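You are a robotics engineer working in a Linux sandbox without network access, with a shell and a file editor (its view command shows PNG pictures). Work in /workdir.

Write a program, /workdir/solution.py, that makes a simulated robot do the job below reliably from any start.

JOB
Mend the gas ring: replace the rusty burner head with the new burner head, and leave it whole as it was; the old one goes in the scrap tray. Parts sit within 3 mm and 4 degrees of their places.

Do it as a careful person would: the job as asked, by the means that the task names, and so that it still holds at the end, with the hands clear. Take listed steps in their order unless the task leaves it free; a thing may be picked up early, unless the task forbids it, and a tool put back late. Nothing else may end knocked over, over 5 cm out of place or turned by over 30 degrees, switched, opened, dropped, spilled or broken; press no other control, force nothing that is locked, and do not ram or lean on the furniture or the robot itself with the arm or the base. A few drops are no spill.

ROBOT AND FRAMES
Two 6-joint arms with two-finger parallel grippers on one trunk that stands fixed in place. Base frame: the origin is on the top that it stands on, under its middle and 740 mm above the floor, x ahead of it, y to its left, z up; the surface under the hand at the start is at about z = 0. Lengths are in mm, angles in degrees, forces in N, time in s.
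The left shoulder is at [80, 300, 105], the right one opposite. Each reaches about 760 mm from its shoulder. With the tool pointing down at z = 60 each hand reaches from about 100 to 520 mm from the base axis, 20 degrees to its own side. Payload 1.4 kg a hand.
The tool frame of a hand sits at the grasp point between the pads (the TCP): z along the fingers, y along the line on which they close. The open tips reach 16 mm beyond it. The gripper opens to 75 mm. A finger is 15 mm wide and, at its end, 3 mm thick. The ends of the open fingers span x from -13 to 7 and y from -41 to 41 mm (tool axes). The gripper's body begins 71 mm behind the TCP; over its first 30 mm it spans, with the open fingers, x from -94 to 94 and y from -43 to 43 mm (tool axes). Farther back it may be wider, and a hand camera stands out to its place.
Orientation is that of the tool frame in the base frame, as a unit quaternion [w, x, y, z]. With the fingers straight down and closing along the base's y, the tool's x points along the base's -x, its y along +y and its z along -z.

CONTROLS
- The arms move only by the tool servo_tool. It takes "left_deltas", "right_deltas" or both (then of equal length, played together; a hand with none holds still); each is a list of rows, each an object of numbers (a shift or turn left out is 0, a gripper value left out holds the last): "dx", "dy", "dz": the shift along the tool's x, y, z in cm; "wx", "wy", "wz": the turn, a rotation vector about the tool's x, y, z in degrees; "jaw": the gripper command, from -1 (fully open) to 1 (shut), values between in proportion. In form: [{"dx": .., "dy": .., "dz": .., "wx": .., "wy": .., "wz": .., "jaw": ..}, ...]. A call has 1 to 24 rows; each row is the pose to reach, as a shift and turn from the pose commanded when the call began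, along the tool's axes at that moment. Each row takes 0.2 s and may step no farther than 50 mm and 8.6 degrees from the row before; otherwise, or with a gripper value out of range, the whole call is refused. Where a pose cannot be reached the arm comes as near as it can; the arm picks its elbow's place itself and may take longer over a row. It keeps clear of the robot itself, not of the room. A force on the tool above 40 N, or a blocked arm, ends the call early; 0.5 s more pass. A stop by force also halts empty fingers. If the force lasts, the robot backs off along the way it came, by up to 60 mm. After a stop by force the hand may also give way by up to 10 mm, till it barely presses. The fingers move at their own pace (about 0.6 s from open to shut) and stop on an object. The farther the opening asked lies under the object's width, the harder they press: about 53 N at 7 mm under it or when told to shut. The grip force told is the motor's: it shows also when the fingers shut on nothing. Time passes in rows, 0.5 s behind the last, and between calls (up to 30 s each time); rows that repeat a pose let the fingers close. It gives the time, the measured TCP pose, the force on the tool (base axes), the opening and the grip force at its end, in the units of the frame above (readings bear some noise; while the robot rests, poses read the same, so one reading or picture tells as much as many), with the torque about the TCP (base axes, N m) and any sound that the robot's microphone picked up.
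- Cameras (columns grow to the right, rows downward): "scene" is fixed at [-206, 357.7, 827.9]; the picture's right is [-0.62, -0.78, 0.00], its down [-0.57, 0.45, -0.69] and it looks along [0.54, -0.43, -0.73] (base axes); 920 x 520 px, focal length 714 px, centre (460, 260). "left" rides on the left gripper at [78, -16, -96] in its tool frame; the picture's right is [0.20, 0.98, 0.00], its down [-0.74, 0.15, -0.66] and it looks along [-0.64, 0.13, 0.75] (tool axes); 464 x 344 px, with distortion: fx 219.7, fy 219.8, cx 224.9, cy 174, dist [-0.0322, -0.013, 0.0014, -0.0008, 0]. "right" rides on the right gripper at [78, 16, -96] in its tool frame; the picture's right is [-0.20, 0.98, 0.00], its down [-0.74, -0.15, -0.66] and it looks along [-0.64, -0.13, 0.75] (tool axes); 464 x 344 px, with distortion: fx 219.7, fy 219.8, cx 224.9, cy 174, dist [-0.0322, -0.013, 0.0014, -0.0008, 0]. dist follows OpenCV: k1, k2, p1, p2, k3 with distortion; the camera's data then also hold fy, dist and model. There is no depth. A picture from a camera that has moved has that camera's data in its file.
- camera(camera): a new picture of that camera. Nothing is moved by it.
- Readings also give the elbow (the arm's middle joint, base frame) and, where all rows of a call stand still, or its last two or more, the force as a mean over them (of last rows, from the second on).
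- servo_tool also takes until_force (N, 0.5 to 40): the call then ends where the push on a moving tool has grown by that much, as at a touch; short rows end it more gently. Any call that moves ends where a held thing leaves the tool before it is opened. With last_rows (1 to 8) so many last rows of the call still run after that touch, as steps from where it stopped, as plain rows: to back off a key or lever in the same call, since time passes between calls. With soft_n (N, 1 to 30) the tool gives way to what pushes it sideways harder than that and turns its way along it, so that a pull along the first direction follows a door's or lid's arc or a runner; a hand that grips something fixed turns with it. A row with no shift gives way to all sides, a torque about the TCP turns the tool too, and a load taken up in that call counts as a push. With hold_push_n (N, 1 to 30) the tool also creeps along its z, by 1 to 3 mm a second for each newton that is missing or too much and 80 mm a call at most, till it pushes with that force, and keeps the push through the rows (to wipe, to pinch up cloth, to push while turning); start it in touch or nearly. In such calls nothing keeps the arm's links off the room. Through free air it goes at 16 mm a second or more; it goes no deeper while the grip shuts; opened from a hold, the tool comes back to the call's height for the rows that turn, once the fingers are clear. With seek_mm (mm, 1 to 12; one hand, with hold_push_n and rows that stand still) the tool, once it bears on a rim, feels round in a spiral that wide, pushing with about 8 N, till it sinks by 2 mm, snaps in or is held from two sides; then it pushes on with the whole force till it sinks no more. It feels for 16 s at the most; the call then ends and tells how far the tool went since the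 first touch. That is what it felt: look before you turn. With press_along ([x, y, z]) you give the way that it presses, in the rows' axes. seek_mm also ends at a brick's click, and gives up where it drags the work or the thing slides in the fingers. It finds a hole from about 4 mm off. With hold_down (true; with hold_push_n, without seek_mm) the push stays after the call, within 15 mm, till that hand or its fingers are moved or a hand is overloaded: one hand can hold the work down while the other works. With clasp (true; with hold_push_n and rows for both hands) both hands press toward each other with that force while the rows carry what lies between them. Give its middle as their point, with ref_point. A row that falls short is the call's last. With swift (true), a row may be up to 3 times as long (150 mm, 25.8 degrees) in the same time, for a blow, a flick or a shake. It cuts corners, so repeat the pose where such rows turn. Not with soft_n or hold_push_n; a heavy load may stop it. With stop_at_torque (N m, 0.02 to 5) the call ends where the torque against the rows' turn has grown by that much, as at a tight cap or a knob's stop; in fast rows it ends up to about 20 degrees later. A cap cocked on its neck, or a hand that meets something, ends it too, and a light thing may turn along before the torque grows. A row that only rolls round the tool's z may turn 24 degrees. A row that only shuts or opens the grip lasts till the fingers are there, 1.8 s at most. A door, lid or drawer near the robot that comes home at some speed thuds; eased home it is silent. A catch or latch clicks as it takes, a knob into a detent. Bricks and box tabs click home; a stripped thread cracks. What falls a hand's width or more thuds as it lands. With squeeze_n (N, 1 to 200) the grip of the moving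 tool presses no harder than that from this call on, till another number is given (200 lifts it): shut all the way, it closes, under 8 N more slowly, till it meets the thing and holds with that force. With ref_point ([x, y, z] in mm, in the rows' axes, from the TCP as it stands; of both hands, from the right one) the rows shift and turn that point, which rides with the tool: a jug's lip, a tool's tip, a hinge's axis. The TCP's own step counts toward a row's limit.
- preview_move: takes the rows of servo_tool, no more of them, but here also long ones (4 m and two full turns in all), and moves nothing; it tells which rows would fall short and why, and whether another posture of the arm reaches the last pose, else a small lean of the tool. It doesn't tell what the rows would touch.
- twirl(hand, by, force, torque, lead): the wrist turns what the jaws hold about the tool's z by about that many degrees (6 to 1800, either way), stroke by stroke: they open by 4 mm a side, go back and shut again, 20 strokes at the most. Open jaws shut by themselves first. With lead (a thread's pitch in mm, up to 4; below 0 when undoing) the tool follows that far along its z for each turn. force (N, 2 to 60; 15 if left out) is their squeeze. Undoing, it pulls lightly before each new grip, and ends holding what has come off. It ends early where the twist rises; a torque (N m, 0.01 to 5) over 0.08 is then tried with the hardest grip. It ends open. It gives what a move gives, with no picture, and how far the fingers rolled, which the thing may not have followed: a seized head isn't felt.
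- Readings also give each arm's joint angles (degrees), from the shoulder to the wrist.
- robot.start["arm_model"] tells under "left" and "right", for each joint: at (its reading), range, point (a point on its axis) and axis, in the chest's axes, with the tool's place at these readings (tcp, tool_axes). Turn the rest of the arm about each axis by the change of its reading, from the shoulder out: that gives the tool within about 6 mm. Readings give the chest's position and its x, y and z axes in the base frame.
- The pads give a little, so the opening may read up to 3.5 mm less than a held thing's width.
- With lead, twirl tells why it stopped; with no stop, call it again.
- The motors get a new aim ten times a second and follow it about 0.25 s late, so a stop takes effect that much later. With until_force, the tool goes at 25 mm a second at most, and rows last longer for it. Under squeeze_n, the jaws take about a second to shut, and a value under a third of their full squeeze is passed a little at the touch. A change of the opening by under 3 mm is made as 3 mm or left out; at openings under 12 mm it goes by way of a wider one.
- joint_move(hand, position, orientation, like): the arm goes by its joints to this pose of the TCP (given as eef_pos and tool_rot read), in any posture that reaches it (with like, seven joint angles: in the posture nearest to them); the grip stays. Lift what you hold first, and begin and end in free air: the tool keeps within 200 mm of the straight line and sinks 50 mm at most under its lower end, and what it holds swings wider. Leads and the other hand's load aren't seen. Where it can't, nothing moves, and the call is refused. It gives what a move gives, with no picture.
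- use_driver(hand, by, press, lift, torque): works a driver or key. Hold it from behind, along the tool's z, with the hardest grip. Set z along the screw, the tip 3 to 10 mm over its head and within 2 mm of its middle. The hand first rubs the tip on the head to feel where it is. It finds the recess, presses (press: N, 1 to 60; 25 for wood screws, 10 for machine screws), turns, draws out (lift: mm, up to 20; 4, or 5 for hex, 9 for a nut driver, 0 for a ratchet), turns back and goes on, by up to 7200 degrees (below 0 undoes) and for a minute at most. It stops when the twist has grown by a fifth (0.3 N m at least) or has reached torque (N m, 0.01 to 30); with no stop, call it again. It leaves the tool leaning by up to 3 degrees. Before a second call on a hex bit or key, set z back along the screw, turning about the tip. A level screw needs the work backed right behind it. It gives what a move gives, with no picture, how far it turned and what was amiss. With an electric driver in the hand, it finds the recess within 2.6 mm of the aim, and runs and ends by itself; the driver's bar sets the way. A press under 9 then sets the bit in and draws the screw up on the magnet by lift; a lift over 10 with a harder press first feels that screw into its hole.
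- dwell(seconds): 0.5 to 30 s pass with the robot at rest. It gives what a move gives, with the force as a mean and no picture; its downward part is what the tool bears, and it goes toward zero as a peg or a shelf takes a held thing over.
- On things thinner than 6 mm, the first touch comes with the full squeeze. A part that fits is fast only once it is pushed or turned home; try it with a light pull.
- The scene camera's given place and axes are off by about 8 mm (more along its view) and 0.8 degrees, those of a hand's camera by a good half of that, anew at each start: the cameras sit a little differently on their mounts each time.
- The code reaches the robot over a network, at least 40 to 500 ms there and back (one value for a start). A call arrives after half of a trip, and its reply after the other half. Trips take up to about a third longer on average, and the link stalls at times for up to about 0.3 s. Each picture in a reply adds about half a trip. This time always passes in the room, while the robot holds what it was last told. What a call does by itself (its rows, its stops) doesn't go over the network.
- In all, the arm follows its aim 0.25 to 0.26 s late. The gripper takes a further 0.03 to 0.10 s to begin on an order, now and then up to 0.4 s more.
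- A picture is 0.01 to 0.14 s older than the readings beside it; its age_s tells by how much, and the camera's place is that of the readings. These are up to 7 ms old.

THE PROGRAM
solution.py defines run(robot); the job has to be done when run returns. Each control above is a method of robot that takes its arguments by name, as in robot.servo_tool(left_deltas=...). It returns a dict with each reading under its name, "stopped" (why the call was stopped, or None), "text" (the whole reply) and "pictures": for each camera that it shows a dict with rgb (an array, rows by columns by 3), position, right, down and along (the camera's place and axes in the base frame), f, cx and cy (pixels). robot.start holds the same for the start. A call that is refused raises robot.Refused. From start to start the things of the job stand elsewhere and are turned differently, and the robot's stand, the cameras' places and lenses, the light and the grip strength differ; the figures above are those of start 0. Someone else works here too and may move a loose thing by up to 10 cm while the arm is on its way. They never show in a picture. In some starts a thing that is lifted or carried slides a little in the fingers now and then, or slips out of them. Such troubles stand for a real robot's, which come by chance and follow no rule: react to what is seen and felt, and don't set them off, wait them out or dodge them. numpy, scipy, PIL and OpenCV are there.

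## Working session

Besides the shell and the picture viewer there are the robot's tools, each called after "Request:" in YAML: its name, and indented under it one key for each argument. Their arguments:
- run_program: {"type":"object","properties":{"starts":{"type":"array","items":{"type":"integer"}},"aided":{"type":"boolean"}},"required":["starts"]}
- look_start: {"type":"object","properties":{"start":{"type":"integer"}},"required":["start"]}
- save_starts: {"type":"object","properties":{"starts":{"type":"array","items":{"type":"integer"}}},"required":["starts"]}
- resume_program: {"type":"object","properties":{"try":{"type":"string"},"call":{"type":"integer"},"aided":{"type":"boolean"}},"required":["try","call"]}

Start 0 reads:
clock: 0.0
left_eef_pos: [397.4, 296.6, 118.9]
left_tool_rot: [-0.011, 0.0, 1.0, -0.003]
left_force: [-0.1, 0.0, 0.8]
left_wrist_torque: [-0.01, 0.03, 0.01]
left_finger_gap: 74.9
left_grip_force: 0.0
left_joint angles: [0.4, 25.9, 0.0, 74.3, 81.1, 89.7, 0.4]
left_elbow: [195.0, 299.1, 342.0]
right_eef_pos: [396.4, -296.9, 123.3]
right_tool_rot: [-0.018, 0.003, 1.0, 0.002]
right_force: [-0.2, -0.2, -1.2]
right_wrist_torque: [0.01, -0.04, 0.0]
right_finger_gap: 74.9
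right_grip_force: 0.0
right_joint angles: [0.3, 26.5, 0.0, 72.6, 82.9, 89.8, 0.6]
right_elbow: [198.2, -299.1, 340.9]
chest position: [0.0, -0.0, 105.1]
chest axes: [[1.0, 0.0, 0.0], [0.0, 1.0, 0.0], [0.0, 0.0, 1.0]]
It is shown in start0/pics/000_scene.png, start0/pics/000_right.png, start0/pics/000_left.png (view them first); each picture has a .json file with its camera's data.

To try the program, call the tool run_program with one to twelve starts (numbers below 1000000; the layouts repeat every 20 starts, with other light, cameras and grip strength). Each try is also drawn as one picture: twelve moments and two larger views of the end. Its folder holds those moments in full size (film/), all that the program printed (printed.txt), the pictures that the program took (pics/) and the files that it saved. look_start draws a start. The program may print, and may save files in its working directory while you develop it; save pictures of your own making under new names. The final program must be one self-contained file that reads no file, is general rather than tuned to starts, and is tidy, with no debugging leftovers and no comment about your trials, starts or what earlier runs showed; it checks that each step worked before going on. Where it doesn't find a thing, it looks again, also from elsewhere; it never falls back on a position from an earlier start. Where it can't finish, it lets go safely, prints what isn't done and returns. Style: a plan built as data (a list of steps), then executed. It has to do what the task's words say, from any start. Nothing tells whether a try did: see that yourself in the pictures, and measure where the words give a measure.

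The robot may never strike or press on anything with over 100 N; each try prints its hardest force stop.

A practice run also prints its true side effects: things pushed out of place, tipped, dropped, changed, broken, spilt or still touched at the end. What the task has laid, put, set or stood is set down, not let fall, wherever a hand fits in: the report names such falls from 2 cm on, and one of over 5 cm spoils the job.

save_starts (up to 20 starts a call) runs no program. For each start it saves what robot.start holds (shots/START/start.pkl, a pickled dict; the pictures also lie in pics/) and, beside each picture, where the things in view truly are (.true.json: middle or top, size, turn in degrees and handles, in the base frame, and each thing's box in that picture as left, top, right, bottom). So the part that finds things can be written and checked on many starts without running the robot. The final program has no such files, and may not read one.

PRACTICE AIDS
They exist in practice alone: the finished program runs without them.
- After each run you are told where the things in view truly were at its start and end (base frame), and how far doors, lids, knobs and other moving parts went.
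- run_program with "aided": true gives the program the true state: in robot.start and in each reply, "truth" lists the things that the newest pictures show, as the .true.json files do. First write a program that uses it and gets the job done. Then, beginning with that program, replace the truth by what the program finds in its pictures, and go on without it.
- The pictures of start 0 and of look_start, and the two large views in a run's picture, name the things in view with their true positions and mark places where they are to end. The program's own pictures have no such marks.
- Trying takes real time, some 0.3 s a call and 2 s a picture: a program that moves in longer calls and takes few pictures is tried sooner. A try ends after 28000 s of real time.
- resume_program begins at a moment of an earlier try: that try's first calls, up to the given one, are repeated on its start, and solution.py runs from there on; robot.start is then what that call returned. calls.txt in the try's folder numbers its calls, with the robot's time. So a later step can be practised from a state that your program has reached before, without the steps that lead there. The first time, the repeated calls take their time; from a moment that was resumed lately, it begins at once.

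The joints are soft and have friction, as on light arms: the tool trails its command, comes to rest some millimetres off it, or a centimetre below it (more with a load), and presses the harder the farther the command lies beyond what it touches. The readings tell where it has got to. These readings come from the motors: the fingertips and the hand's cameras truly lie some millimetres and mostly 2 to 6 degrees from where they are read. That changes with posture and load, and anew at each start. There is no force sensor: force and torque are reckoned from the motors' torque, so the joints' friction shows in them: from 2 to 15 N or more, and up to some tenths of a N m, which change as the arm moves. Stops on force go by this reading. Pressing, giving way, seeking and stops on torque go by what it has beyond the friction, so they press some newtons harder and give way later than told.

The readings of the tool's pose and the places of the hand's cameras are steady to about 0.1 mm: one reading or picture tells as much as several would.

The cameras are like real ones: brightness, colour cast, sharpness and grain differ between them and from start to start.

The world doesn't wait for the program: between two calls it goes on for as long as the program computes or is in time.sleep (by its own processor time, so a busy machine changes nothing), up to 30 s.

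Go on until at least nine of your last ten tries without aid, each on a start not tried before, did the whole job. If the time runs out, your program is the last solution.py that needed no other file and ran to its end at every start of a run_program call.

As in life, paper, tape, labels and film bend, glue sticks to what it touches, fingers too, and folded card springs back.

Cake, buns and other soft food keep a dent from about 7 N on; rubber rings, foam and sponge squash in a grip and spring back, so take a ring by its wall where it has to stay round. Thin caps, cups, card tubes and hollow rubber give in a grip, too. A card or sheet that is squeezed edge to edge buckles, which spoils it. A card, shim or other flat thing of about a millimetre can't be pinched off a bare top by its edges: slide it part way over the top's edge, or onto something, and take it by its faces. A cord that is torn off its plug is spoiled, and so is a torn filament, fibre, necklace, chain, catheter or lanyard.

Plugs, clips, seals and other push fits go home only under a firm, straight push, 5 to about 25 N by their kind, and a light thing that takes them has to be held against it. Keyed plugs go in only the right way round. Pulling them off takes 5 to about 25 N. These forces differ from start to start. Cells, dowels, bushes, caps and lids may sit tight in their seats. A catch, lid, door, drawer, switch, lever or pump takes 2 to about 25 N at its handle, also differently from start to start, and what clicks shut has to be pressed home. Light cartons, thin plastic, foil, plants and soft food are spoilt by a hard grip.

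```bash
cd /workdir; ls -laR . | head -50; for f in start0/pics/*.json; do echo $f; cat $f; echo; done; nproc; free -g; python -V
```

```text
.:
total 16
drwxr-xr-x  4 agent agent 4096 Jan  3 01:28 .
drwxr-xr-x 22 root  root  4096 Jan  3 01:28 ..
drwxr-xr-x  2 agent agent 4096 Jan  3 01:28 pics
drwxr-xr-x  3 agent agent 4096 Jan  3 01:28 start0

./pics:
total 8
drwxr-xr-x 2 agent agent 4096 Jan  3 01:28 .
drwxr-xr-x 4 agent agent 4096 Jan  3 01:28 ..

./start0:
total 12
drwxr-xr-x 3 agent agent 4096 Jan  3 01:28 .
drwxr-xr-x 4 agent agent 4096 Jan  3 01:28 ..
drwxr-xr-x 2 agent agent 4096 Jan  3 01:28 pics

./start0/pics:
total 1100
drwxr-xr-x 2 agent agent   4096 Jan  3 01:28 .
drwxr-xr-x 3 agent agent   4096 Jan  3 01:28 ..
-rw-r--r-- 1 agent agent    275 Jan  1  1970 000_left.json
-rw-r--r-- 1 agent agent 243056 Jan  1  1970 000_left.png
-rw-r--r-- 1 agent agent    277 Jan  1  1970 000_right.json
-rw-r--r-- 1 agent agent 224083 Jan  1  1970 000_right.png
-rw-r--r-- 1 agent agent    197 Jan  1  1970 000_scene.json
-rw-r--r-- 1 agent agent 633078 Jan  1  1970 000_scene.png
start0/pics/000_left.json
{"position": [322.0, 281.7, 218.0], "right": [-0.2028, 0.9793, -0.0001], "down": [0.7539, 0.1561, 0.6381], "along": [0.6249, 0.1293, -0.7699], "f": 219.7, "cx": 224.9, "cy": 174.0, "fy": 219.8, "dist": [-0.0322, -0.013, 0.0014, -0.0008, 0], "model": "radial", "age_s": 0.027}
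start0/pics/000_right.json
{"position": [321.5, -280.1, 221.3], "right": [0.2069, 0.9784, -0.0049], "down": [0.7612, -0.1579, 0.6289], "along": [0.6145, -0.1338, -0.7774], "f": 219.7, "cx": 224.9, "cy": 174.0, "fy": 219.8, "dist": [-0.0322, -0.013, 0.0014, -0.0008, 0], "model": "radial", "age_s": 0.046}
start0/pics/000_scene.json
{"position": [-206.0, 357.7, 827.9], "right": [-0.6225, -0.7826, 0.0], "down": [-0.5697, 0.4531, -0.6857], "along": [0.5366, -0.4268, -0.7279], "f": 714.3, "cx": 460.0, "cy": 260.0, "age_s": 0.038}
2
               total        used        free      shared  buff/cache   available
Mem:               3           0           3           0           0           3
Swap:              0           0           0
Python 3.13.15
```

View /workdir/start0/pics/000_scene.png

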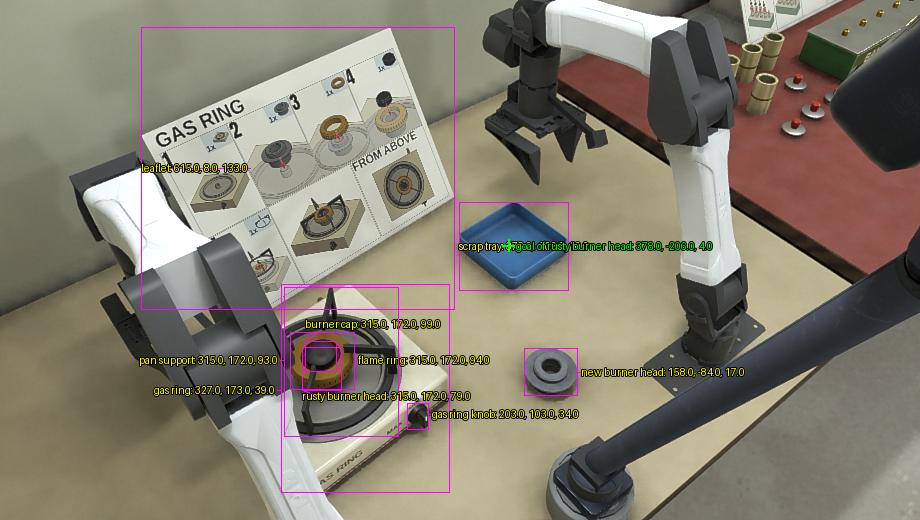

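View /workdir/start0/pics/000_right.png

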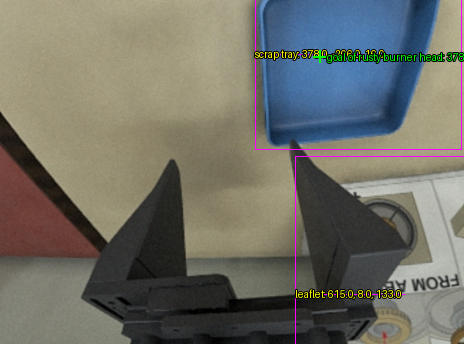

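View /workdir/start0/pics/000_left.png

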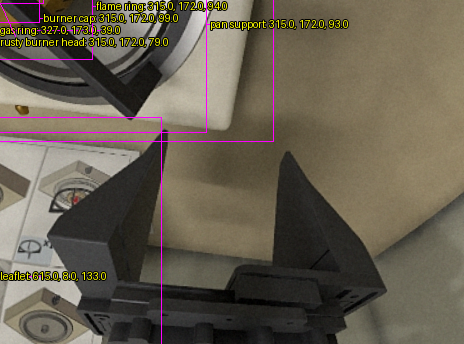

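Request:
save_starts:
  starts: [0,1,2,3,4,5,6,7,8,9,10,11,12,13,14,15,16,17,18,19]

```text
shots/0: start.pkl, pics/000_scene.true.json, pics/000_right.true.json, pics/000_left.true.json
shots/1: start.pkl, pics/000_scene.true.json, pics/000_right.true.json, pics/000_left.true.json
shots/2: start.pkl, pics/000_scene.true.json, pics/000_right.true.json, pics/000_left.true.json
shots/3: start.pkl, pics/000_scene.true.json, pics/000_right.true.json, pics/000_left.true.json
shots/4: start.pkl, pics/000_scene.true.json, pics/000_right.true.json, pics/000_left.true.json
shots/5: start.pkl, pics/000_scene.true.json, pics/000_right.true.json, pics/000_left.true.json
shots/6: start.pkl, pics/000_scene.true.json, pics/000_right.true.json, pics/000_left.true.json
shots/7: start.pkl, pics/000_scene.true.json, pics/000_right.true.json, pics/000_left.true.json
shots/8: start.pkl, pics/000_scene.true.json, pics/000_right.true.json, pics/000_left.true.json
shots/9: start.pkl, pics/000_scene.true.json, pics/000_right.true.json, pics/000_left.true.json
shots/10: start.pkl, pics/000_scene.true.json, pics/000_right.true.json, pics/000_left.true.json
shots/11: start.pkl, pics/000_scene.true.json, pics/000_right.true.json, pics/000_left.true.json
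shots/12: start.pkl, pics/000_scene.true.json, pics/000_right.true.json, pics/000_left.true.json
shots/13: start.pkl, pics/000_scene.true.json, pics/000_right.true.json, pics/000_left.true.json
shots/14: start.pkl, pics/000_scene.true.json, pics/000_right.true.json, pics/000_left.true.json
shots/15: start.pkl, pics/000_scene.true.json, pics/000_right.true.json, pics/000_left.true.json
shots/16: start.pkl, pics/000_scene.true.json, pics/000_right.true.json, pics/000_left.true.json
shots/17: start.pkl, pics/000_scene.true.json, pics/000_right.true.json, pics/000_left.true.json
shots/18: start.pkl, pics/000_scene.true.json, pics/000_right.true.json, pics/000_left.true.json
shots/19: start.pkl, pics/000_scene.true.json, pics/000_right.true.json, pics/000_left.true.json
```

```bash
cd /workdir; ls -la shots/0 shots/0/pics; for f in shots/0/pics/*.true.json; do echo $f; cat $f; echo; done; python -c "
import pickle
d=pickle.load(open('shots/0/start.pkl','rb'))
for k,v in d.items():
    if k=='pictures':
        for c,p in v.items():
            print(c,{kk:(vv.shape if hasattr(vv,'shape') else vv) for kk,vv in p.items()})
    else: print(k,repr(v))
"; pip list 2>/dev/null
```

```text
shots/0:
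total 2356
drwxr-xr-x  3 agent agent    4096 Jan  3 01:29 .
drwxr-xr-x 22 agent agent    4096 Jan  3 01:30 ..
drwxr-xr-x  2 agent agent    4096 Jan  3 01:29 pics
-rw-r--r--  1 agent agent 2397759 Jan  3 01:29 start.pkl

shots/0/pics:
total 1140
drwxr-xr-x 2 agent agent   4096 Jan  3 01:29 .
drwxr-xr-x 3 agent agent   4096 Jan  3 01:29 ..
-rw-r--r-- 1 agent agent    275 Jan  1  1970 000_left.json
-rw-r--r-- 1 agent agent 249107 Jan  1  1970 000_left.png
-rw-r--r-- 1 agent agent   1605 Jan  1  1970 000_left.true.json
-rw-r--r-- 1 agent agent    277 Jan  1  1970 000_right.json
-rw-r--r-- 1 agent agent 236532 Jan  1  1970 000_right.png
-rw-r--r-- 1 agent agent   1496 Jan  1  1970 000_right.true.json
-rw-r--r-- 1 agent agent    197 Jan  1  1970 000_scene.json
-rw-r--r-- 1 agent agent 643162 Jan  1  1970 000_scene.png
-rw-r--r-- 1 agent agent   1698 Jan  1  1970 000_scene.true.json
shots/0/pics/000_left.true.json
{"time_s": 0.0, "things": [{"name": "gas ring", "centre": [327.0, 173.0, 39.0], "size": [240.0, 244.0, 78.0], "yaw": -85.0, "tilt": 0, "foot_top_z": [0.0, 78.0], "box": [-73, -80, 273, 141]}, {"name": "new burner head", "centre": [158.0, -84.0, 17.0], "size": [72.0, 72.0, 33.0], "yaw": -86.0, "tilt": 0, "foot_top_z": [0.0, 33.0]}, {"name": "flame ring", "centre": [315.0, 172.0, 94.0], "size": [80.0, 80.0, 15.0], "yaw": -85.0, "tilt": 0, "foot_top_z": [86.0, 101.0], "box": [-52, -70, 92, 59]}, {"name": "burner cap", "centre": [315.0, 172.0, 99.0], "size": [38.0, 38.0, 22.0], "yaw": -85.0, "tilt": 0, "foot_top_z": [88.0, 110.0], "box": [-28, -54, 39, 22]}, {"name": "pan support", "centre": [315.0, 172.0, 93.0], "size": [180.0, 180.0, 62.0], "yaw": -85.0, "tilt": 0, "foot_top_z": [62.0, 124.0], "box": [-72, -81, 206, 132]}, {"name": "rusty burner head", "centre": [315.0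, 172.0, 79.0], "size": [72.0, 72.0, 33.0], "yaw": -85.0, "tilt": 0, "foot_top_z": [62.0, 95.0], "box": [-13, -56, 43, 3]}, {"name": "scrap tray", "top": [378.0, -206.0, 4.0], "size": [124.0, 124.0], "yaw": 93.0}, {"name": "scrap tray", "centre": [378.0, -206.0, 16.0], "size": [130.0, 130.0, 32.0], "yaw": 93.0, "tilt": 0, "foot_top_z": [0.0, 32.0]}, {"name": "gas ring knob", "centre": [203.0, 103.0, 34.0], "handles": [[196.0, 102.0, 34.0]], "moves": "turns", "axis": [-1.0, -0.08, 0.0], "pivot": [210.0, 103.0, 34.0], "now": 0.0, "shut_open": [0.0, 90.0]}, {"name": "leaflet", "centre": [615.0, 8.0, 133.0], "size": [420.0, 193.0, 265.0], "yaw": -85.0, "tilt": 0, "foot_top_z": [0.0, 265.0], "box": [-72, 117, 161, 430]}]}
shots/0/pics/000_right.true.json
{"time_s": 0.0, "things": [{"name": "gas ring", "centre": [327.0, 173.0, 39.0], "size": [240.0, 244.0, 78.0], "yaw": -85.0, "tilt": 0, "foot_top_z": [0.0, 78.0]}, {"name": "new burner head", "centre": [158.0, -84.0, 17.0], "size": [72.0, 72.0, 33.0], "yaw": -86.0, "tilt": 0, "foot_top_z": [0.0, 33.0]}, {"name": "flame ring", "centre": [315.0, 172.0, 94.0], "size": [80.0, 80.0, 15.0], "yaw": -85.0, "tilt": 0, "foot_top_z": [86.0, 101.0]}, {"name": "burner cap", "centre": [315.0, 172.0, 99.0], "size": [38.0, 38.0, 22.0], "yaw": -85.0, "tilt": 0, "foot_top_z": [88.0, 110.0]}, {"name": "pan support", "centre": [315.0, 172.0, 93.0], "size": [180.0, 180.0, 62.0], "yaw": -85.0, "tilt": 0, "foot_top_z": [62.0, 124.0]}, {"name": "rusty burner head", "centre": [315.0, 172.0, 79.0], "size": [72.0, 72.0, 33.0], "yaw": -85.0, "tilt": 0, "foot_top_z": [62.0, 95.0]}, {"name": "scrap tray", "top": [378.0, -206.0, 4.0], "size": [124.0, 124.0], "yaw": 93.0}, {"name": "scrap tray", "centre": [378.0, -206.0, 16.0], "size": [130.0, 130.0, 32.0],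 "yaw": 93.0, "tilt": 0, "foot_top_z": [0.0, 32.0], "box": [255, -44, 461, 149]}, {"name": "gas ring knob", "centre": [203.0, 103.0, 34.0], "handles": [[196.0, 102.0, 34.0]], "moves": "turns", "axis": [-1.0, -0.08, 0.0], "pivot": [210.0, 103.0, 34.0], "now": 0.0, "shut_open": [0.0, 90.0]}, {"name": "leaflet", "centre": [615.0, 8.0, 133.0], "size": [420.0, 193.0, 265.0], "yaw": -85.0, "tilt": 0, "foot_top_z": [0.0, 265.0], "box": [295, 156, 521, 429]}]}
shots/0/pics/000_scene.true.json
{"time_s": 0.0, "things": [{"name": "gas ring", "centre": [327.0, 173.0, 39.0], "size": [240.0, 244.0, 78.0], "yaw": -85.0, "tilt": 0, "foot_top_z": [0.0, 78.0], "box": [281, 284, 449, 492]}, {"name": "new burner head", "centre": [158.0, -84.0, 17.0], "size": [72.0, 72.0, 33.0], "yaw": -86.0, "tilt": 0, "foot_top_z": [0.0, 33.0], "box": [524, 348, 577, 395]}, {"name": "flame ring", "centre": [315.0, 172.0, 94.0], "size": [80.0, 80.0, 15.0], "yaw": -85.0, "tilt": 0, "foot_top_z": [86.0, 101.0], "box": [290, 332, 354, 389]}, {"name": "burner cap", "centre": [315.0, 172.0, 99.0], "size": [38.0, 38.0, 22.0], "yaw": -85.0, "tilt": 0, "foot_top_z": [88.0, 110.0], "box": [305, 341, 336, 371]}, {"name": "pan support", "centre": [315.0, 172.0, 93.0], "size": [180.0, 180.0, 62.0], "yaw": -85.0, "tilt": 0, "foot_top_z": [62.0, 124.0], "box": [284, 287, 398, 436]}, {"name": "rusty burner head", "centre": [315.0, 172.0, 79.0], "size": [72.0, 72.0, 33.0], "yaw": -85.0, "tilt": 0, "foot_top_z": [62.0, 95.0], "box": [302, 347, 341, 390]}, {"name": "scrap tray", "top": [378.0, -206.0, 4.0], "size": [124.0, 124.0], "yaw": 93.0}, {"name": "scrap tray", "centre": [378.0, -206.0, 16.0], "size": [130.0, 130.0, 32.0], "yaw": 93.0, "tilt": 0, "foot_top_z": [0.0, 32.0], "box": [459, 202, 568, 290]}, {"name": "gas ring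 knob", "centre": [203.0, 103.0, 34.0], "handles": [[196.0, 102.0, 34.0]], "moves": "turns", "axis": [-1.0, -0.08, 0.0], "pivot": [210.0, 103.0, 34.0], "now": 0.0, "shut_open": [0.0, 90.0], "box": [407, 403, 428, 429]}, {"name": "leaflet", "centre": [615.0, 8.0, 133.0], "size": [420.0, 193.0, 265.0], "yaw": -85.0, "tilt": 0, "foot_top_z": [0.0, 265.0], "box": [141, 27, 454, 309]}]}
stopped None
text 'clock: 0.0\nleft_eef_pos: [397.4, 296.6, 118.9]\nleft_tool_rot: [-0.011, 0.0, 1.0, -0.003]\nleft_force: [-0.1, 0.0, 0.8]\nleft_wrist_torque: [-0.01, 0.03, 0.01]\nleft_finger_gap: 74.9\nleft_grip_force: 0.0\nleft_joint angles: [0.4, 25.9, 0.0, 74.3, 81.1, 89.7, 0.4]\nleft_elbow: [195.0, 299.1, 342.0]\nright_eef_pos: [396.4, -296.9, 123.3]\nright_tool_rot: [-0.018, 0.003, 1.0, 0.002]\nright_force: [-0.2, -0.2, -1.2]\nright_wrist_torque: [0.01, -0.04, 0.0]\nright_finger_gap: 74.9\nright_grip_force: 0.0\nright_joint angles: [0.3, 26.5, 0.0, 72.6, 82.9, 89.8, 0.6]\nright_elbow: [198.2, -299.1, 340.9]\nchest position: [0.0, -0.0, 105.1]\nchest axes: [[1.0, 0.0, 0.0], [0.0, 1.0, 0.0], [0.0, 0.0, 1.0]]'
clock 0.0
left_eef_pos [397.4, 296.6, 118.9]
left_tool_rot [-0.011, 0.0, 1.0, -0.003]
left_force [-0.1, 0.0, 0.8]
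left_wrist_torque [-0.01, 0.03, 0.01]
left_finger_gap 74.9
left_grip_force 0.0
left_joint angles [0.4, 25.9, 0.0, 74.3, 81.1, 89.7, 0.4]
left_elbow [195.0, 299.1, 342.0]
right_eef_pos [396.4, -296.9, 123.3]
right_tool_rot [-0.018, 0.003, 1.0, 0.002]
right_force [-0.2, -0.2, -1.2]
right_wrist_torque [0.01, -0.04, 0.0]
right_finger_gap 74.9
right_grip_force 0.0
right_joint angles [0.3, 26.5, 0.0, 72.6, 82.9, 89.8, 0.6]
right_elbow [198.2, -299.1, 340.9]
chest position [0.0, -0.0, 105.1]
chest axes [[1.0, 0.0, 0.0], [0.0, 1.0, 0.0], [0.0, 0.0, 1.0]]
scene {'position': (3,), 'right': (3,), 'down': (3,), 'along': (3,), 'f': 714.3, 'cx': 460.0, 'cy': 260.0, 'age_s': 0.038, 'rgb': (520, 920, 3)}
right {'position': (3,), 'right': (3,), 'down': (3,), 'along': (3,), 'f': 219.7, 'cx': 224.9, 'cy': 174.0, 'fy': 219.8, 'dist': (5,), 'model': 'radial', 'age_s': 0.046, 'rgb': (344, 464, 3)}
left {'position': (3,), 'right': (3,), 'down': (3,), 'along': (3,), 'f': 219.7, 'cx': 224.9, 'cy': 174.0, 'fy': 219.8, 'dist': (5,), 'model': 'radial', 'age_s': 0.027, 'rgb': (344, 464, 3)}
arm_model {'left': {'at': [0.39, 25.92, 0.0, 74.29, 81.11, 89.74, 0.37], 'range': [[-148.0, 173.0], [-88.0, 118.0], [0.0, 0.0], [2.0, 175.0], [-88.0, 88.0], [2.0, 178.0], [-118.0, 118.0]], 'point': [[60.0, 300.0, -40.9], [80.0, 299.8, 0.0], [80.0, 299.8, 0.0], [195.4, 299.1, 237.5], [447.1, 297.4, 253.1], [484.9, 297.1, 178.2], [444.6, 297.2, 143.8]], 'axis': [[0.0, 0.0, -1.0], [0.0068, 1.0, 0.0], [0.0, 0.0, 0.0], [0.0068, 1.0, 0.0], [0.0068, 1.0, 0.0], [0.9997, -0.0068, -0.0229], [0.0229, 0.0044, 0.9997]], 'slides': [False, False, False, False, False, False, False], 'tcp': [397.6, 296.7, 13.9], 'tool_axes': [[-0.9997, 0.0004, 0.0229], [0.0003, 1.0, -0.0044], [-0.0229, -0.0044, -0.9997]]}, 'right': {'at': [0.34,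 26.46, 0.0, 72.65, 82.95, 89.78, 0.6], 'range': [[-148.0, 173.0], [-88.0, 118.0], [0.0, 0.0], [2.0, 175.0], [-88.0, 88.0], [2.0, 178.0], [-118.0, 118.0]], 'point': [[60.0, -300.0, -40.9], [80.0, -299.9, 0.0], [80.0, -299.9, 0.0], [197.6, -299.2, 236.4], [449.0, -297.7, 256.9], [485.8, -297.5, 181.5], [445.1, -297.6, 147.6]], 'axis': [[0.0, 0.0, 1.0], [-0.006, 1.0, 0.0], [0.0, 0.0, 0.0], [-0.006, 1.0, 0.0], [-0.006, 1.0, 0.0], [-0.9993, -0.006, 0.0358], [-0.0358, 0.0035, -0.9994]], 'slides': [False, False, False, False, False, False, False], 'tcp': [396.4, -296.9, 18.3], 'tool_axes': [[-0.9994, 0.0045, 0.0358], [0.0046, 1.0, 0.0034], [-0.0358, 0.0035, -0.9994]]}}
```

```bash
cd /workdir; python -c "
import json
for s in range(20):
    d=json.load(open(f'shots/{s}/pics/000_scene.true.json'))
    print('---',s)
    for t in d['things']:
        if 'centre' in t and 'size' in t: print('  ',t['name'],t['centre'],t['size'],t['yaw'],t['foot_top_z'])
"
python - <<'E'
from PIL import Image
ims=[Image.open(f'/workdir/shots/{s}/pics/000_scene.png') for s in range(20)]
for k in range(5):
    W=Image.new('RGB',(1840,1040))
    for i in range(4):
        W.paste(ims[4*k+i],((i%2)*920,(i//2)*520))
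    W.save(f'/tmp/m{k}.png')
E
python -c "
import cv2,scipy,numpy;print(cv2.__version__,scipy.__version__,numpy.__version__)"
```

```text
--- 0
   gas ring [327.0, 173.0, 39.0] [240.0, 244.0, 78.0] -85.0 [0.0, 78.0]
   new burner head [158.0, -84.0, 17.0] [72.0, 72.0, 33.0] -86.0 [0.0, 33.0]
   flame ring [315.0, 172.0, 94.0] [80.0, 80.0, 15.0] -85.0 [86.0, 101.0]
   burner cap [315.0, 172.0, 99.0] [38.0, 38.0, 22.0] -85.0 [88.0, 110.0]
   pan support [315.0, 172.0, 93.0] [180.0, 180.0, 62.0] -85.0 [62.0, 124.0]
   rusty burner head [315.0, 172.0, 79.0] [72.0, 72.0, 33.0] -85.0 [62.0, 95.0]
   scrap tray [378.0, -206.0, 16.0] [130.0, 130.0, 32.0] 93.0 [0.0, 32.0]
   leaflet [615.0, 8.0, 133.0] [420.0, 193.0, 265.0] -85.0 [0.0, 265.0]
--- 1
   gas ring [336.0, 72.0, 39.0] [240.0, 244.0, 78.0] -60.0 [0.0, 78.0]
   new burner head [267.0, -199.0, 17.0] [72.0, 72.0, 33.0] 33.0 [0.0, 33.0]
   flame ring [326.0, 66.0, 94.0] [80.0, 80.0, 15.0] -60.0 [86.0, 101.0]
   burner cap [326.0, 66.0, 99.0] [38.0, 38.0, 22.0] -60.0 [88.0, 110.0]
   pan support [326.0, 66.0, 93.0] [180.0, 180.0, 62.0] -60.0 [62.0, 124.0]
   rusty burner head [326.0, 66.0, 79.0] [72.0, 72.0, 33.0] -60.0 [62.0, 95.0]
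   scrap tray [450.0, -299.0, 16.0] [130.0, 130.0, 32.0] -117.0 [0.0, 32.0]
   leaflet [632.0, 132.0, 133.0] [420.0, 193.0, 265.0] -88.0 [0.0, 265.0]
--- 2
   gas ring [356.0, 109.0, 39.0] [240.0, 244.0, 78.0] -102.0 [0.0, 78.0]
   new burner head [392.0, -127.0, 17.0] [72.0, 72.0, 33.0] -145.0 [0.0, 33.0]
   flame ring [344.0, 112.0, 94.0] [80.0, 80.0, 15.0] -102.0 [86.0, 101.0]
   burner cap [344.0, 112.0, 99.0] [38.0, 38.0, 22.0] -102.0 [88.0, 110.0]
   pan support [344.0, 112.0, 93.0] [180.0, 180.0, 62.0] -102.0 [62.0, 124.0]
   rusty burner head [344.0, 112.0, 79.0] [72.0, 72.0, 33.0] -102.0 [62.0, 95.0]
   scrap tray [332.0, -348.0, 16.0] [130.0, 130.0, 32.0] -57.0 [0.0, 32.0]
   leaflet [637.0, 88.0, 133.0] [420.0, 193.0, 265.0] -89.0 [0.0, 265.0]
--- 3
   gas ring [254.0, 80.0, 39.0] [240.0, 244.0, 78.0] -123.0 [0.0, 78.0]
   new burner head [320.0, -236.0, 17.0] [72.0, 72.0, 33.0] 112.0 [0.0, 33.0]
   flame ring [244.0, 87.0, 94.0] [80.0, 80.0, 15.0] -123.0 [86.0, 101.0]
   burner cap [244.0, 87.0, 99.0] [38.0, 38.0, 22.0] -123.0 [88.0, 110.0]
   pan support [244.0, 87.0, 93.0] [180.0, 180.0, 62.0] -123.0 [62.0, 124.0]
   rusty burner head [244.0, 87.0, 79.0] [72.0, 72.0, 33.0] -123.0 [62.0, 95.0]
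   scrap tray [239.0, -415.0, 16.0] [130.0, 130.0, 32.0] -91.0 [0.0, 32.0]
   leaflet [537.0, -48.0, 133.0] [420.0, 193.0, 265.0] -91.0 [0.0, 265.0]
--- 4
   gas ring [324.0, 206.0, 39.0] [240.0, 244.0, 78.0] -79.0 [0.0, 78.0]
   new burner head [137.0, -149.0, 17.0] [72.0, 72.0, 33.0] -128.0 [0.0, 33.0]
   flame ring [313.0, 204.0, 94.0] [80.0, 80.0, 15.0] -79.0 [86.0, 101.0]
   burner cap [313.0, 204.0, 99.0] [38.0, 38.0, 22.0] -79.0 [88.0, 110.0]
   pan support [313.0, 204.0, 93.0] [180.0, 180.0, 62.0] -79.0 [62.0, 124.0]
   rusty burner head [313.0, 204.0, 79.0] [72.0, 72.0, 33.0] -79.0 [62.0, 95.0]
   scrap tray [412.0, -192.0, 16.0] [130.0, 130.0, 32.0] -84.0 [0.0, 32.0]
   leaflet [591.0, 139.0, 133.0] [420.0, 193.0, 265.0] -87.0 [0.0, 265.0]
--- 5
   gas ring [286.0, 94.0, 39.0] [240.0, 244.0, 78.0] -116.0 [0.0, 78.0]
   new burner head [381.0, -155.0, 17.0] [72.0, 72.0, 33.0] 86.0 [0.0, 33.0]
   flame ring [275.0, 100.0, 94.0] [80.0, 80.0, 15.0] -116.0 [86.0, 101.0]
   burner cap [275.0, 100.0, 99.0] [38.0, 38.0, 22.0] -116.0 [88.0, 110.0]
   pan support [275.0, 100.0, 93.0] [180.0, 180.0, 62.0] -116.0 [62.0, 124.0]
   rusty burner head [275.0, 100.0, 79.0] [72.0, 72.0, 33.0] -116.0 [62.0, 95.0]
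   scrap tray [421.0, -341.0, 16.0] [130.0, 130.0, 32.0] -89.0 [0.0, 32.0]
   leaflet [582.0, 11.0, 133.0] [420.0, 193.0, 265.0] -95.0 [0.0, 265.0]
--- 6
   gas ring [323.0, 127.0, 39.0] [240.0, 244.0, 78.0] -93.0 [0.0, 78.0]
   new burner head [242.0, -69.0, 17.0] [72.0, 72.0, 33.0] 32.0 [0.0, 33.0]
   flame ring [311.0, 128.0, 94.0] [80.0, 80.0, 15.0] -93.0 [86.0, 101.0]
   burner cap [311.0, 128.0, 99.0] [38.0, 38.0, 22.0] -93.0 [88.0, 110.0]
   pan support [311.0, 128.0, 93.0] [180.0, 180.0, 62.0] -93.0 [62.0, 124.0]
   rusty burner head [311.0, 128.0, 79.0] [72.0, 72.0, 33.0] -93.0 [62.0, 95.0]
   scrap tray [435.0, -235.0, 16.0] [130.0, 130.0, 32.0] -108.0 [0.0, 32.0]
   leaflet [628.0, 90.0, 133.0] [420.0, 193.0, 265.0] -90.0 [0.0, 265.0]
--- 7
   gas ring [306.0, 121.0, 39.0] [240.0, 244.0, 78.0] -123.0 [0.0, 78.0]
   new burner head [244.0, -164.0, 17.0] [72.0, 72.0, 33.0] 121.0 [0.0, 33.0]
   flame ring [296.0, 128.0, 94.0] [80.0, 80.0, 15.0] -123.0 [86.0, 101.0]
   burner cap [296.0, 128.0, 99.0] [38.0, 38.0, 22.0] -123.0 [88.0, 110.0]
   pan support [296.0, 128.0, 93.0] [180.0, 180.0, 62.0] -123.0 [62.0, 124.0]
   rusty burner head [296.0, 128.0, 79.0] [72.0, 72.0, 33.0] -123.0 [62.0, 95.0]
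   scrap tray [423.0, -245.0, 16.0] [130.0, 130.0, 32.0] -113.0 [0.0, 32.0]
   leaflet [632.0, 70.0, 133.0] [420.0, 193.0, 265.0] -89.0 [0.0, 265.0]
--- 8
   gas ring [264.0, 9.0, 39.0] [240.0, 244.0, 78.0] -47.0 [0.0, 78.0]
   new burner head [470.0, -277.0, 17.0] [72.0, 72.0, 33.0] -75.0 [0.0, 33.0]
   flame ring [255.0, 1.0, 94.0] [80.0, 80.0, 15.0] -47.0 [86.0, 101.0]
   burner cap [255.0, 1.0, 99.0] [38.0, 38.0, 22.0] -47.0 [88.0, 110.0]
   pan support [255.0, 1.0, 93.0] [180.0, 180.0, 62.0] -47.0 [62.0, 124.0]
   rusty burner head [255.0, 1.0, 79.0] [72.0, 72.0, 33.0] -47.0 [62.0, 95.0]
   scrap tray [520.0, -412.0, 16.0] [130.0, 130.0, 32.0] -88.0 [0.0, 32.0]
   leaflet [589.0, 74.0, 133.0] [420.0, 193.0, 265.0] -84.0 [0.0, 265.0]
--- 9
   gas ring [264.0, 97.0, 39.0] [240.0, 244.0, 78.0] -107.0 [0.0, 78.0]
   new burner head [343.0, -162.0, 17.0] [72.0, 72.0, 33.0] 147.0 [0.0, 33.0]
   flame ring [252.0, 100.0, 94.0] [80.0, 80.0, 15.0] -107.0 [86.0, 101.0]
   burner cap [252.0, 100.0, 99.0] [38.0, 38.0, 22.0] -107.0 [88.0, 110.0]
   pan support [252.0, 100.0, 93.0] [180.0, 180.0, 62.0] -107.0 [62.0, 124.0]
   rusty burner head [252.0, 100.0, 79.0] [72.0, 72.0, 33.0] -107.0 [62.0, 95.0]
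   scrap tray [373.0, -311.0, 16.0] [130.0, 130.0, 32.0] -92.0 [0.0, 32.0]
   leaflet [608.0, 0.0, 133.0] [420.0, 193.0, 265.0] -85.0 [0.0, 265.0]
--- 10
   gas ring [381.0, 97.0, 39.0] [240.0, 244.0, 78.0] -88.0 [0.0, 78.0]
   new burner head [136.0, 3.0, 17.0] [72.0, 72.0, 33.0] 54.0 [0.0, 33.0]
   flame ring [369.0, 97.0, 94.0] [80.0, 80.0, 15.0] -88.0 [86.0, 101.0]
   burner cap [369.0, 97.0, 99.0] [38.0, 38.0, 22.0] -88.0 [88.0, 110.0]
   pan support [369.0, 97.0, 93.0] [180.0, 180.0, 62.0] -88.0 [62.0, 124.0]
   rusty burner head [369.0, 97.0, 79.0] [72.0, 72.0, 33.0] -88.0 [62.0, 95.0]
   scrap tray [416.0, -308.0, 16.0] [130.0, 130.0, 32.0] 82.0 [0.0, 32.0]
   leaflet [630.0, 34.0, 133.0] [420.0, 193.0, 265.0] -88.0 [0.0, 265.0]
--- 11
   gas ring [297.0, 107.0, 39.0] [240.0, 244.0, 78.0] -31.0 [0.0, 78.0]
   new burner head [161.0, -125.0, 17.0] [72.0, 72.0, 33.0] -87.0 [0.0, 33.0]
   flame ring [291.0, 97.0, 94.0] [80.0, 80.0, 15.0] -31.0 [86.0, 101.0]
   burner cap [291.0, 97.0, 99.0] [38.0, 38.0, 22.0] -31.0 [88.0, 110.0]
   pan support [291.0, 97.0, 93.0] [180.0, 180.0, 62.0] -31.0 [62.0, 124.0]
   rusty burner head [291.0, 97.0, 79.0] [72.0, 72.0, 33.0] -31.0 [62.0, 95.0]
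   scrap tray [434.0, -329.0, 16.0] [130.0, 130.0, 32.0] -104.0 [0.0, 32.0]
   leaflet [608.0, -2.0, 133.0] [420.0, 193.0, 265.0] -81.0 [0.0, 265.0]
--- 12
   gas ring [314.0, 215.0, 39.0] [240.0, 244.0, 78.0] -113.0 [0.0, 78.0]
   new burner head [379.0, -14.0, 17.0] [72.0, 72.0, 33.0] -79.0 [0.0, 33.0]
   flame ring [303.0, 219.0, 94.0] [80.0, 80.0, 15.0] -113.0 [86.0, 101.0]
   burner cap [303.0, 219.0, 99.0] [38.0, 38.0, 22.0] -113.0 [88.0, 110.0]
   pan support [303.0, 219.0, 93.0] [180.0, 180.0, 62.0] -113.0 [62.0, 124.0]
   rusty burner head [303.0, 219.0, 79.0] [72.0, 72.0, 33.0] -113.0 [62.0, 95.0]
   scrap tray [247.0, -238.0, 16.0] [130.0, 130.0, 32.0] -58.0 [0.0, 32.0]
   leaflet [586.0, 100.0, 133.0] [420.0, 193.0, 265.0] -90.0 [0.0, 265.0]
--- 13
   gas ring [321.0, 112.0, 39.0] [240.0, 244.0, 78.0] -76.0 [0.0, 78.0]
   new burner head [290.0, -115.0, 17.0] [72.0, 72.0, 33.0] -176.0 [0.0, 33.0]
   flame ring [309.0, 109.0, 94.0] [80.0, 80.0, 15.0] -76.0 [86.0, 101.0]
   burner cap [309.0, 109.0, 99.0] [38.0, 38.0, 22.0] -76.0 [88.0, 110.0]
   pan support [309.0, 109.0, 93.0] [180.0, 180.0, 62.0] -76.0 [62.0, 124.0]
   rusty burner head [309.0, 109.0, 79.0] [72.0, 72.0, 33.0] -76.0 [62.0, 95.0]
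   scrap tray [488.0, -207.0, 16.0] [130.0, 130.0, 32.0] -95.0 [0.0, 32.0]
   leaflet [637.0, 97.0, 133.0] [420.0, 193.0, 265.0] -91.0 [0.0, 265.0]
--- 14
   gas ring [314.0, 94.0, 39.0] [240.0, 244.0, 78.0] -68.0 [0.0, 78.0]
   new burner head [446.0, -156.0, 17.0] [72.0, 72.0, 33.0] -106.0 [0.0, 33.0]
   flame ring [303.0, 89.0, 94.0] [80.0, 80.0, 15.0] -68.0 [86.0, 101.0]
   burner cap [303.0, 89.0, 99.0] [38.0, 38.0, 22.0] -68.0 [88.0, 110.0]
   pan support [303.0, 89.0, 93.0] [180.0, 180.0, 62.0] -68.0 [62.0, 124.0]
   rusty burner head [303.0, 89.0, 79.0] [72.0, 72.0, 33.0] -68.0 [62.0, 95.0]
   scrap tray [439.0, -290.0, 16.0] [130.0, 130.0, 32.0] -82.0 [0.0, 32.0]
   leaflet [589.0, 129.0, 133.0] [420.0, 193.0, 265.0] -89.0 [0.0, 265.0]
--- 15
   gas ring [280.0, 262.0, 39.0] [240.0, 244.0, 78.0] -73.0 [0.0, 78.0]
   new burner head [110.0, -14.0, 17.0] [72.0, 72.0, 33.0] -32.0 [0.0, 33.0]
   flame ring [268.0, 258.0, 94.0] [80.0, 80.0, 15.0] -73.0 [86.0, 101.0]
   burner cap [268.0, 258.0, 99.0] [38.0, 38.0, 22.0] -73.0 [88.0, 110.0]
   pan support [269.0, 257.0, 93.0] [180.0, 180.0, 62.0] -70.0 [62.0, 124.0]
   rusty burner head [268.0, 258.0, 79.0] [72.0, 72.0, 33.0] -73.0 [62.0, 95.0]
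   scrap tray [467.0, -214.0, 16.0] [130.0, 130.0, 32.0] -59.0 [0.0, 32.0]
   leaflet [567.0, 113.0, 133.0] [420.0, 193.0, 265.0] -94.0 [0.0, 265.0]
--- 16
   gas ring [288.0, 107.0, 39.0] [240.0, 244.0, 78.0] -51.0 [0.0, 78.0]
   new burner head [335.0, -157.0, 17.0] [72.0, 72.0, 33.0] 150.0 [0.0, 33.0]
   flame ring [278.0, 99.0, 94.0] [80.0, 80.0, 15.0] -51.0 [86.0, 101.0]
   burner cap [278.0, 99.0, 99.0] [38.0, 38.0, 22.0] -51.0 [88.0, 110.0]
   pan support [278.0, 99.0, 93.0] [180.0, 180.0, 62.0] -51.0 [62.0, 124.0]
   rusty burner head [278.0, 99.0, 79.0] [72.0, 72.0, 33.0] -51.0 [62.0, 95.0]
   scrap tray [507.0, -285.0, 16.0] [130.0, 130.0, 32.0] -110.0 [0.0, 32.0]
   leaflet [594.0, 132.0, 133.0] [420.0, 193.0, 265.0] -92.0 [0.0, 265.0]
--- 17
   gas ring [308.0, 106.0, 39.0] [240.0, 244.0, 78.0] -113.0 [0.0, 78.0]
   new burner head [197.0, -130.0, 17.0] [72.0, 72.0, 33.0] 26.0 [0.0, 33.0]
   flame ring [297.0, 111.0, 94.0] [80.0, 80.0, 15.0] -113.0 [86.0, 101.0]
   burner cap [297.0, 111.0, 99.0] [38.0, 38.0, 22.0] -113.0 [88.0, 110.0]
   pan support [297.0, 111.0, 93.0] [180.0, 180.0, 62.0] -113.0 [62.0, 124.0]
   rusty burner head [297.0, 111.0, 79.0] [72.0, 72.0, 33.0] -113.0 [62.0, 95.0]
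   scrap tray [433.0, -260.0, 16.0] [130.0, 130.0, 32.0] -100.0 [0.0, 32.0]
   leaflet [622.0, 229.0, 133.0] [420.0, 193.0, 265.0] -88.0 [0.0, 265.0]
--- 18
   gas ring [247.0, 17.0, 39.0] [240.0, 244.0, 78.0] -110.0 [0.0, 78.0]
   new burner head [279.0, -221.0, 17.0] [72.0, 72.0, 33.0] -133.0 [0.0, 33.0]
   flame ring [236.0, 21.0, 94.0] [80.0, 80.0, 15.0] -110.0 [86.0, 101.0]
   burner cap [236.0, 21.0, 99.0] [38.0, 38.0, 22.0] -110.0 [88.0, 110.0]
   pan support [236.0, 21.0, 93.0] [180.0, 180.0, 62.0] -110.0 [62.0, 124.0]
   rusty burner head [236.0, 21.0, 79.0] [72.0, 72.0, 33.0] -110.0 [62.0, 95.0]
   scrap tray [481.0, -292.0, 16.0] [130.0, 130.0, 32.0] -116.0 [0.0, 32.0]
   leaflet [612.0, 151.0, 133.0] [420.0, 193.0, 265.0] -95.0 [0.0, 265.0]
--- 19
   gas ring [299.0, 166.0, 39.0] [240.0, 244.0, 78.0] -98.0 [0.0, 78.0]
   new burner head [165.0, -25.0, 17.0] [72.0, 72.0, 33.0] 176.0 [0.0, 33.0]
   flame ring [288.0, 167.0, 94.0] [80.0, 80.0, 15.0] -98.0 [86.0, 101.0]
   burner cap [288.0, 167.0, 99.0] [38.0, 38.0, 22.0] -98.0 [88.0, 110.0]
   pan support [288.0, 167.0, 93.0] [180.0, 180.0, 62.0] -98.0 [62.0, 124.0]
   rusty burner head [288.0, 167.0, 79.0] [72.0, 72.0, 33.0] -98.0 [62.0, 95.0]
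   scrap tray [319.0, -248.0, 16.0] [130.0, 130.0, 32.0] -80.0 [0.0, 32.0]
   leaflet [609.0, 80.0, 133.0] [420.0, 193.0, 265.0] -89.0 [0.0, 265.0]
4.12.0 1.16.1 2.3.5
```

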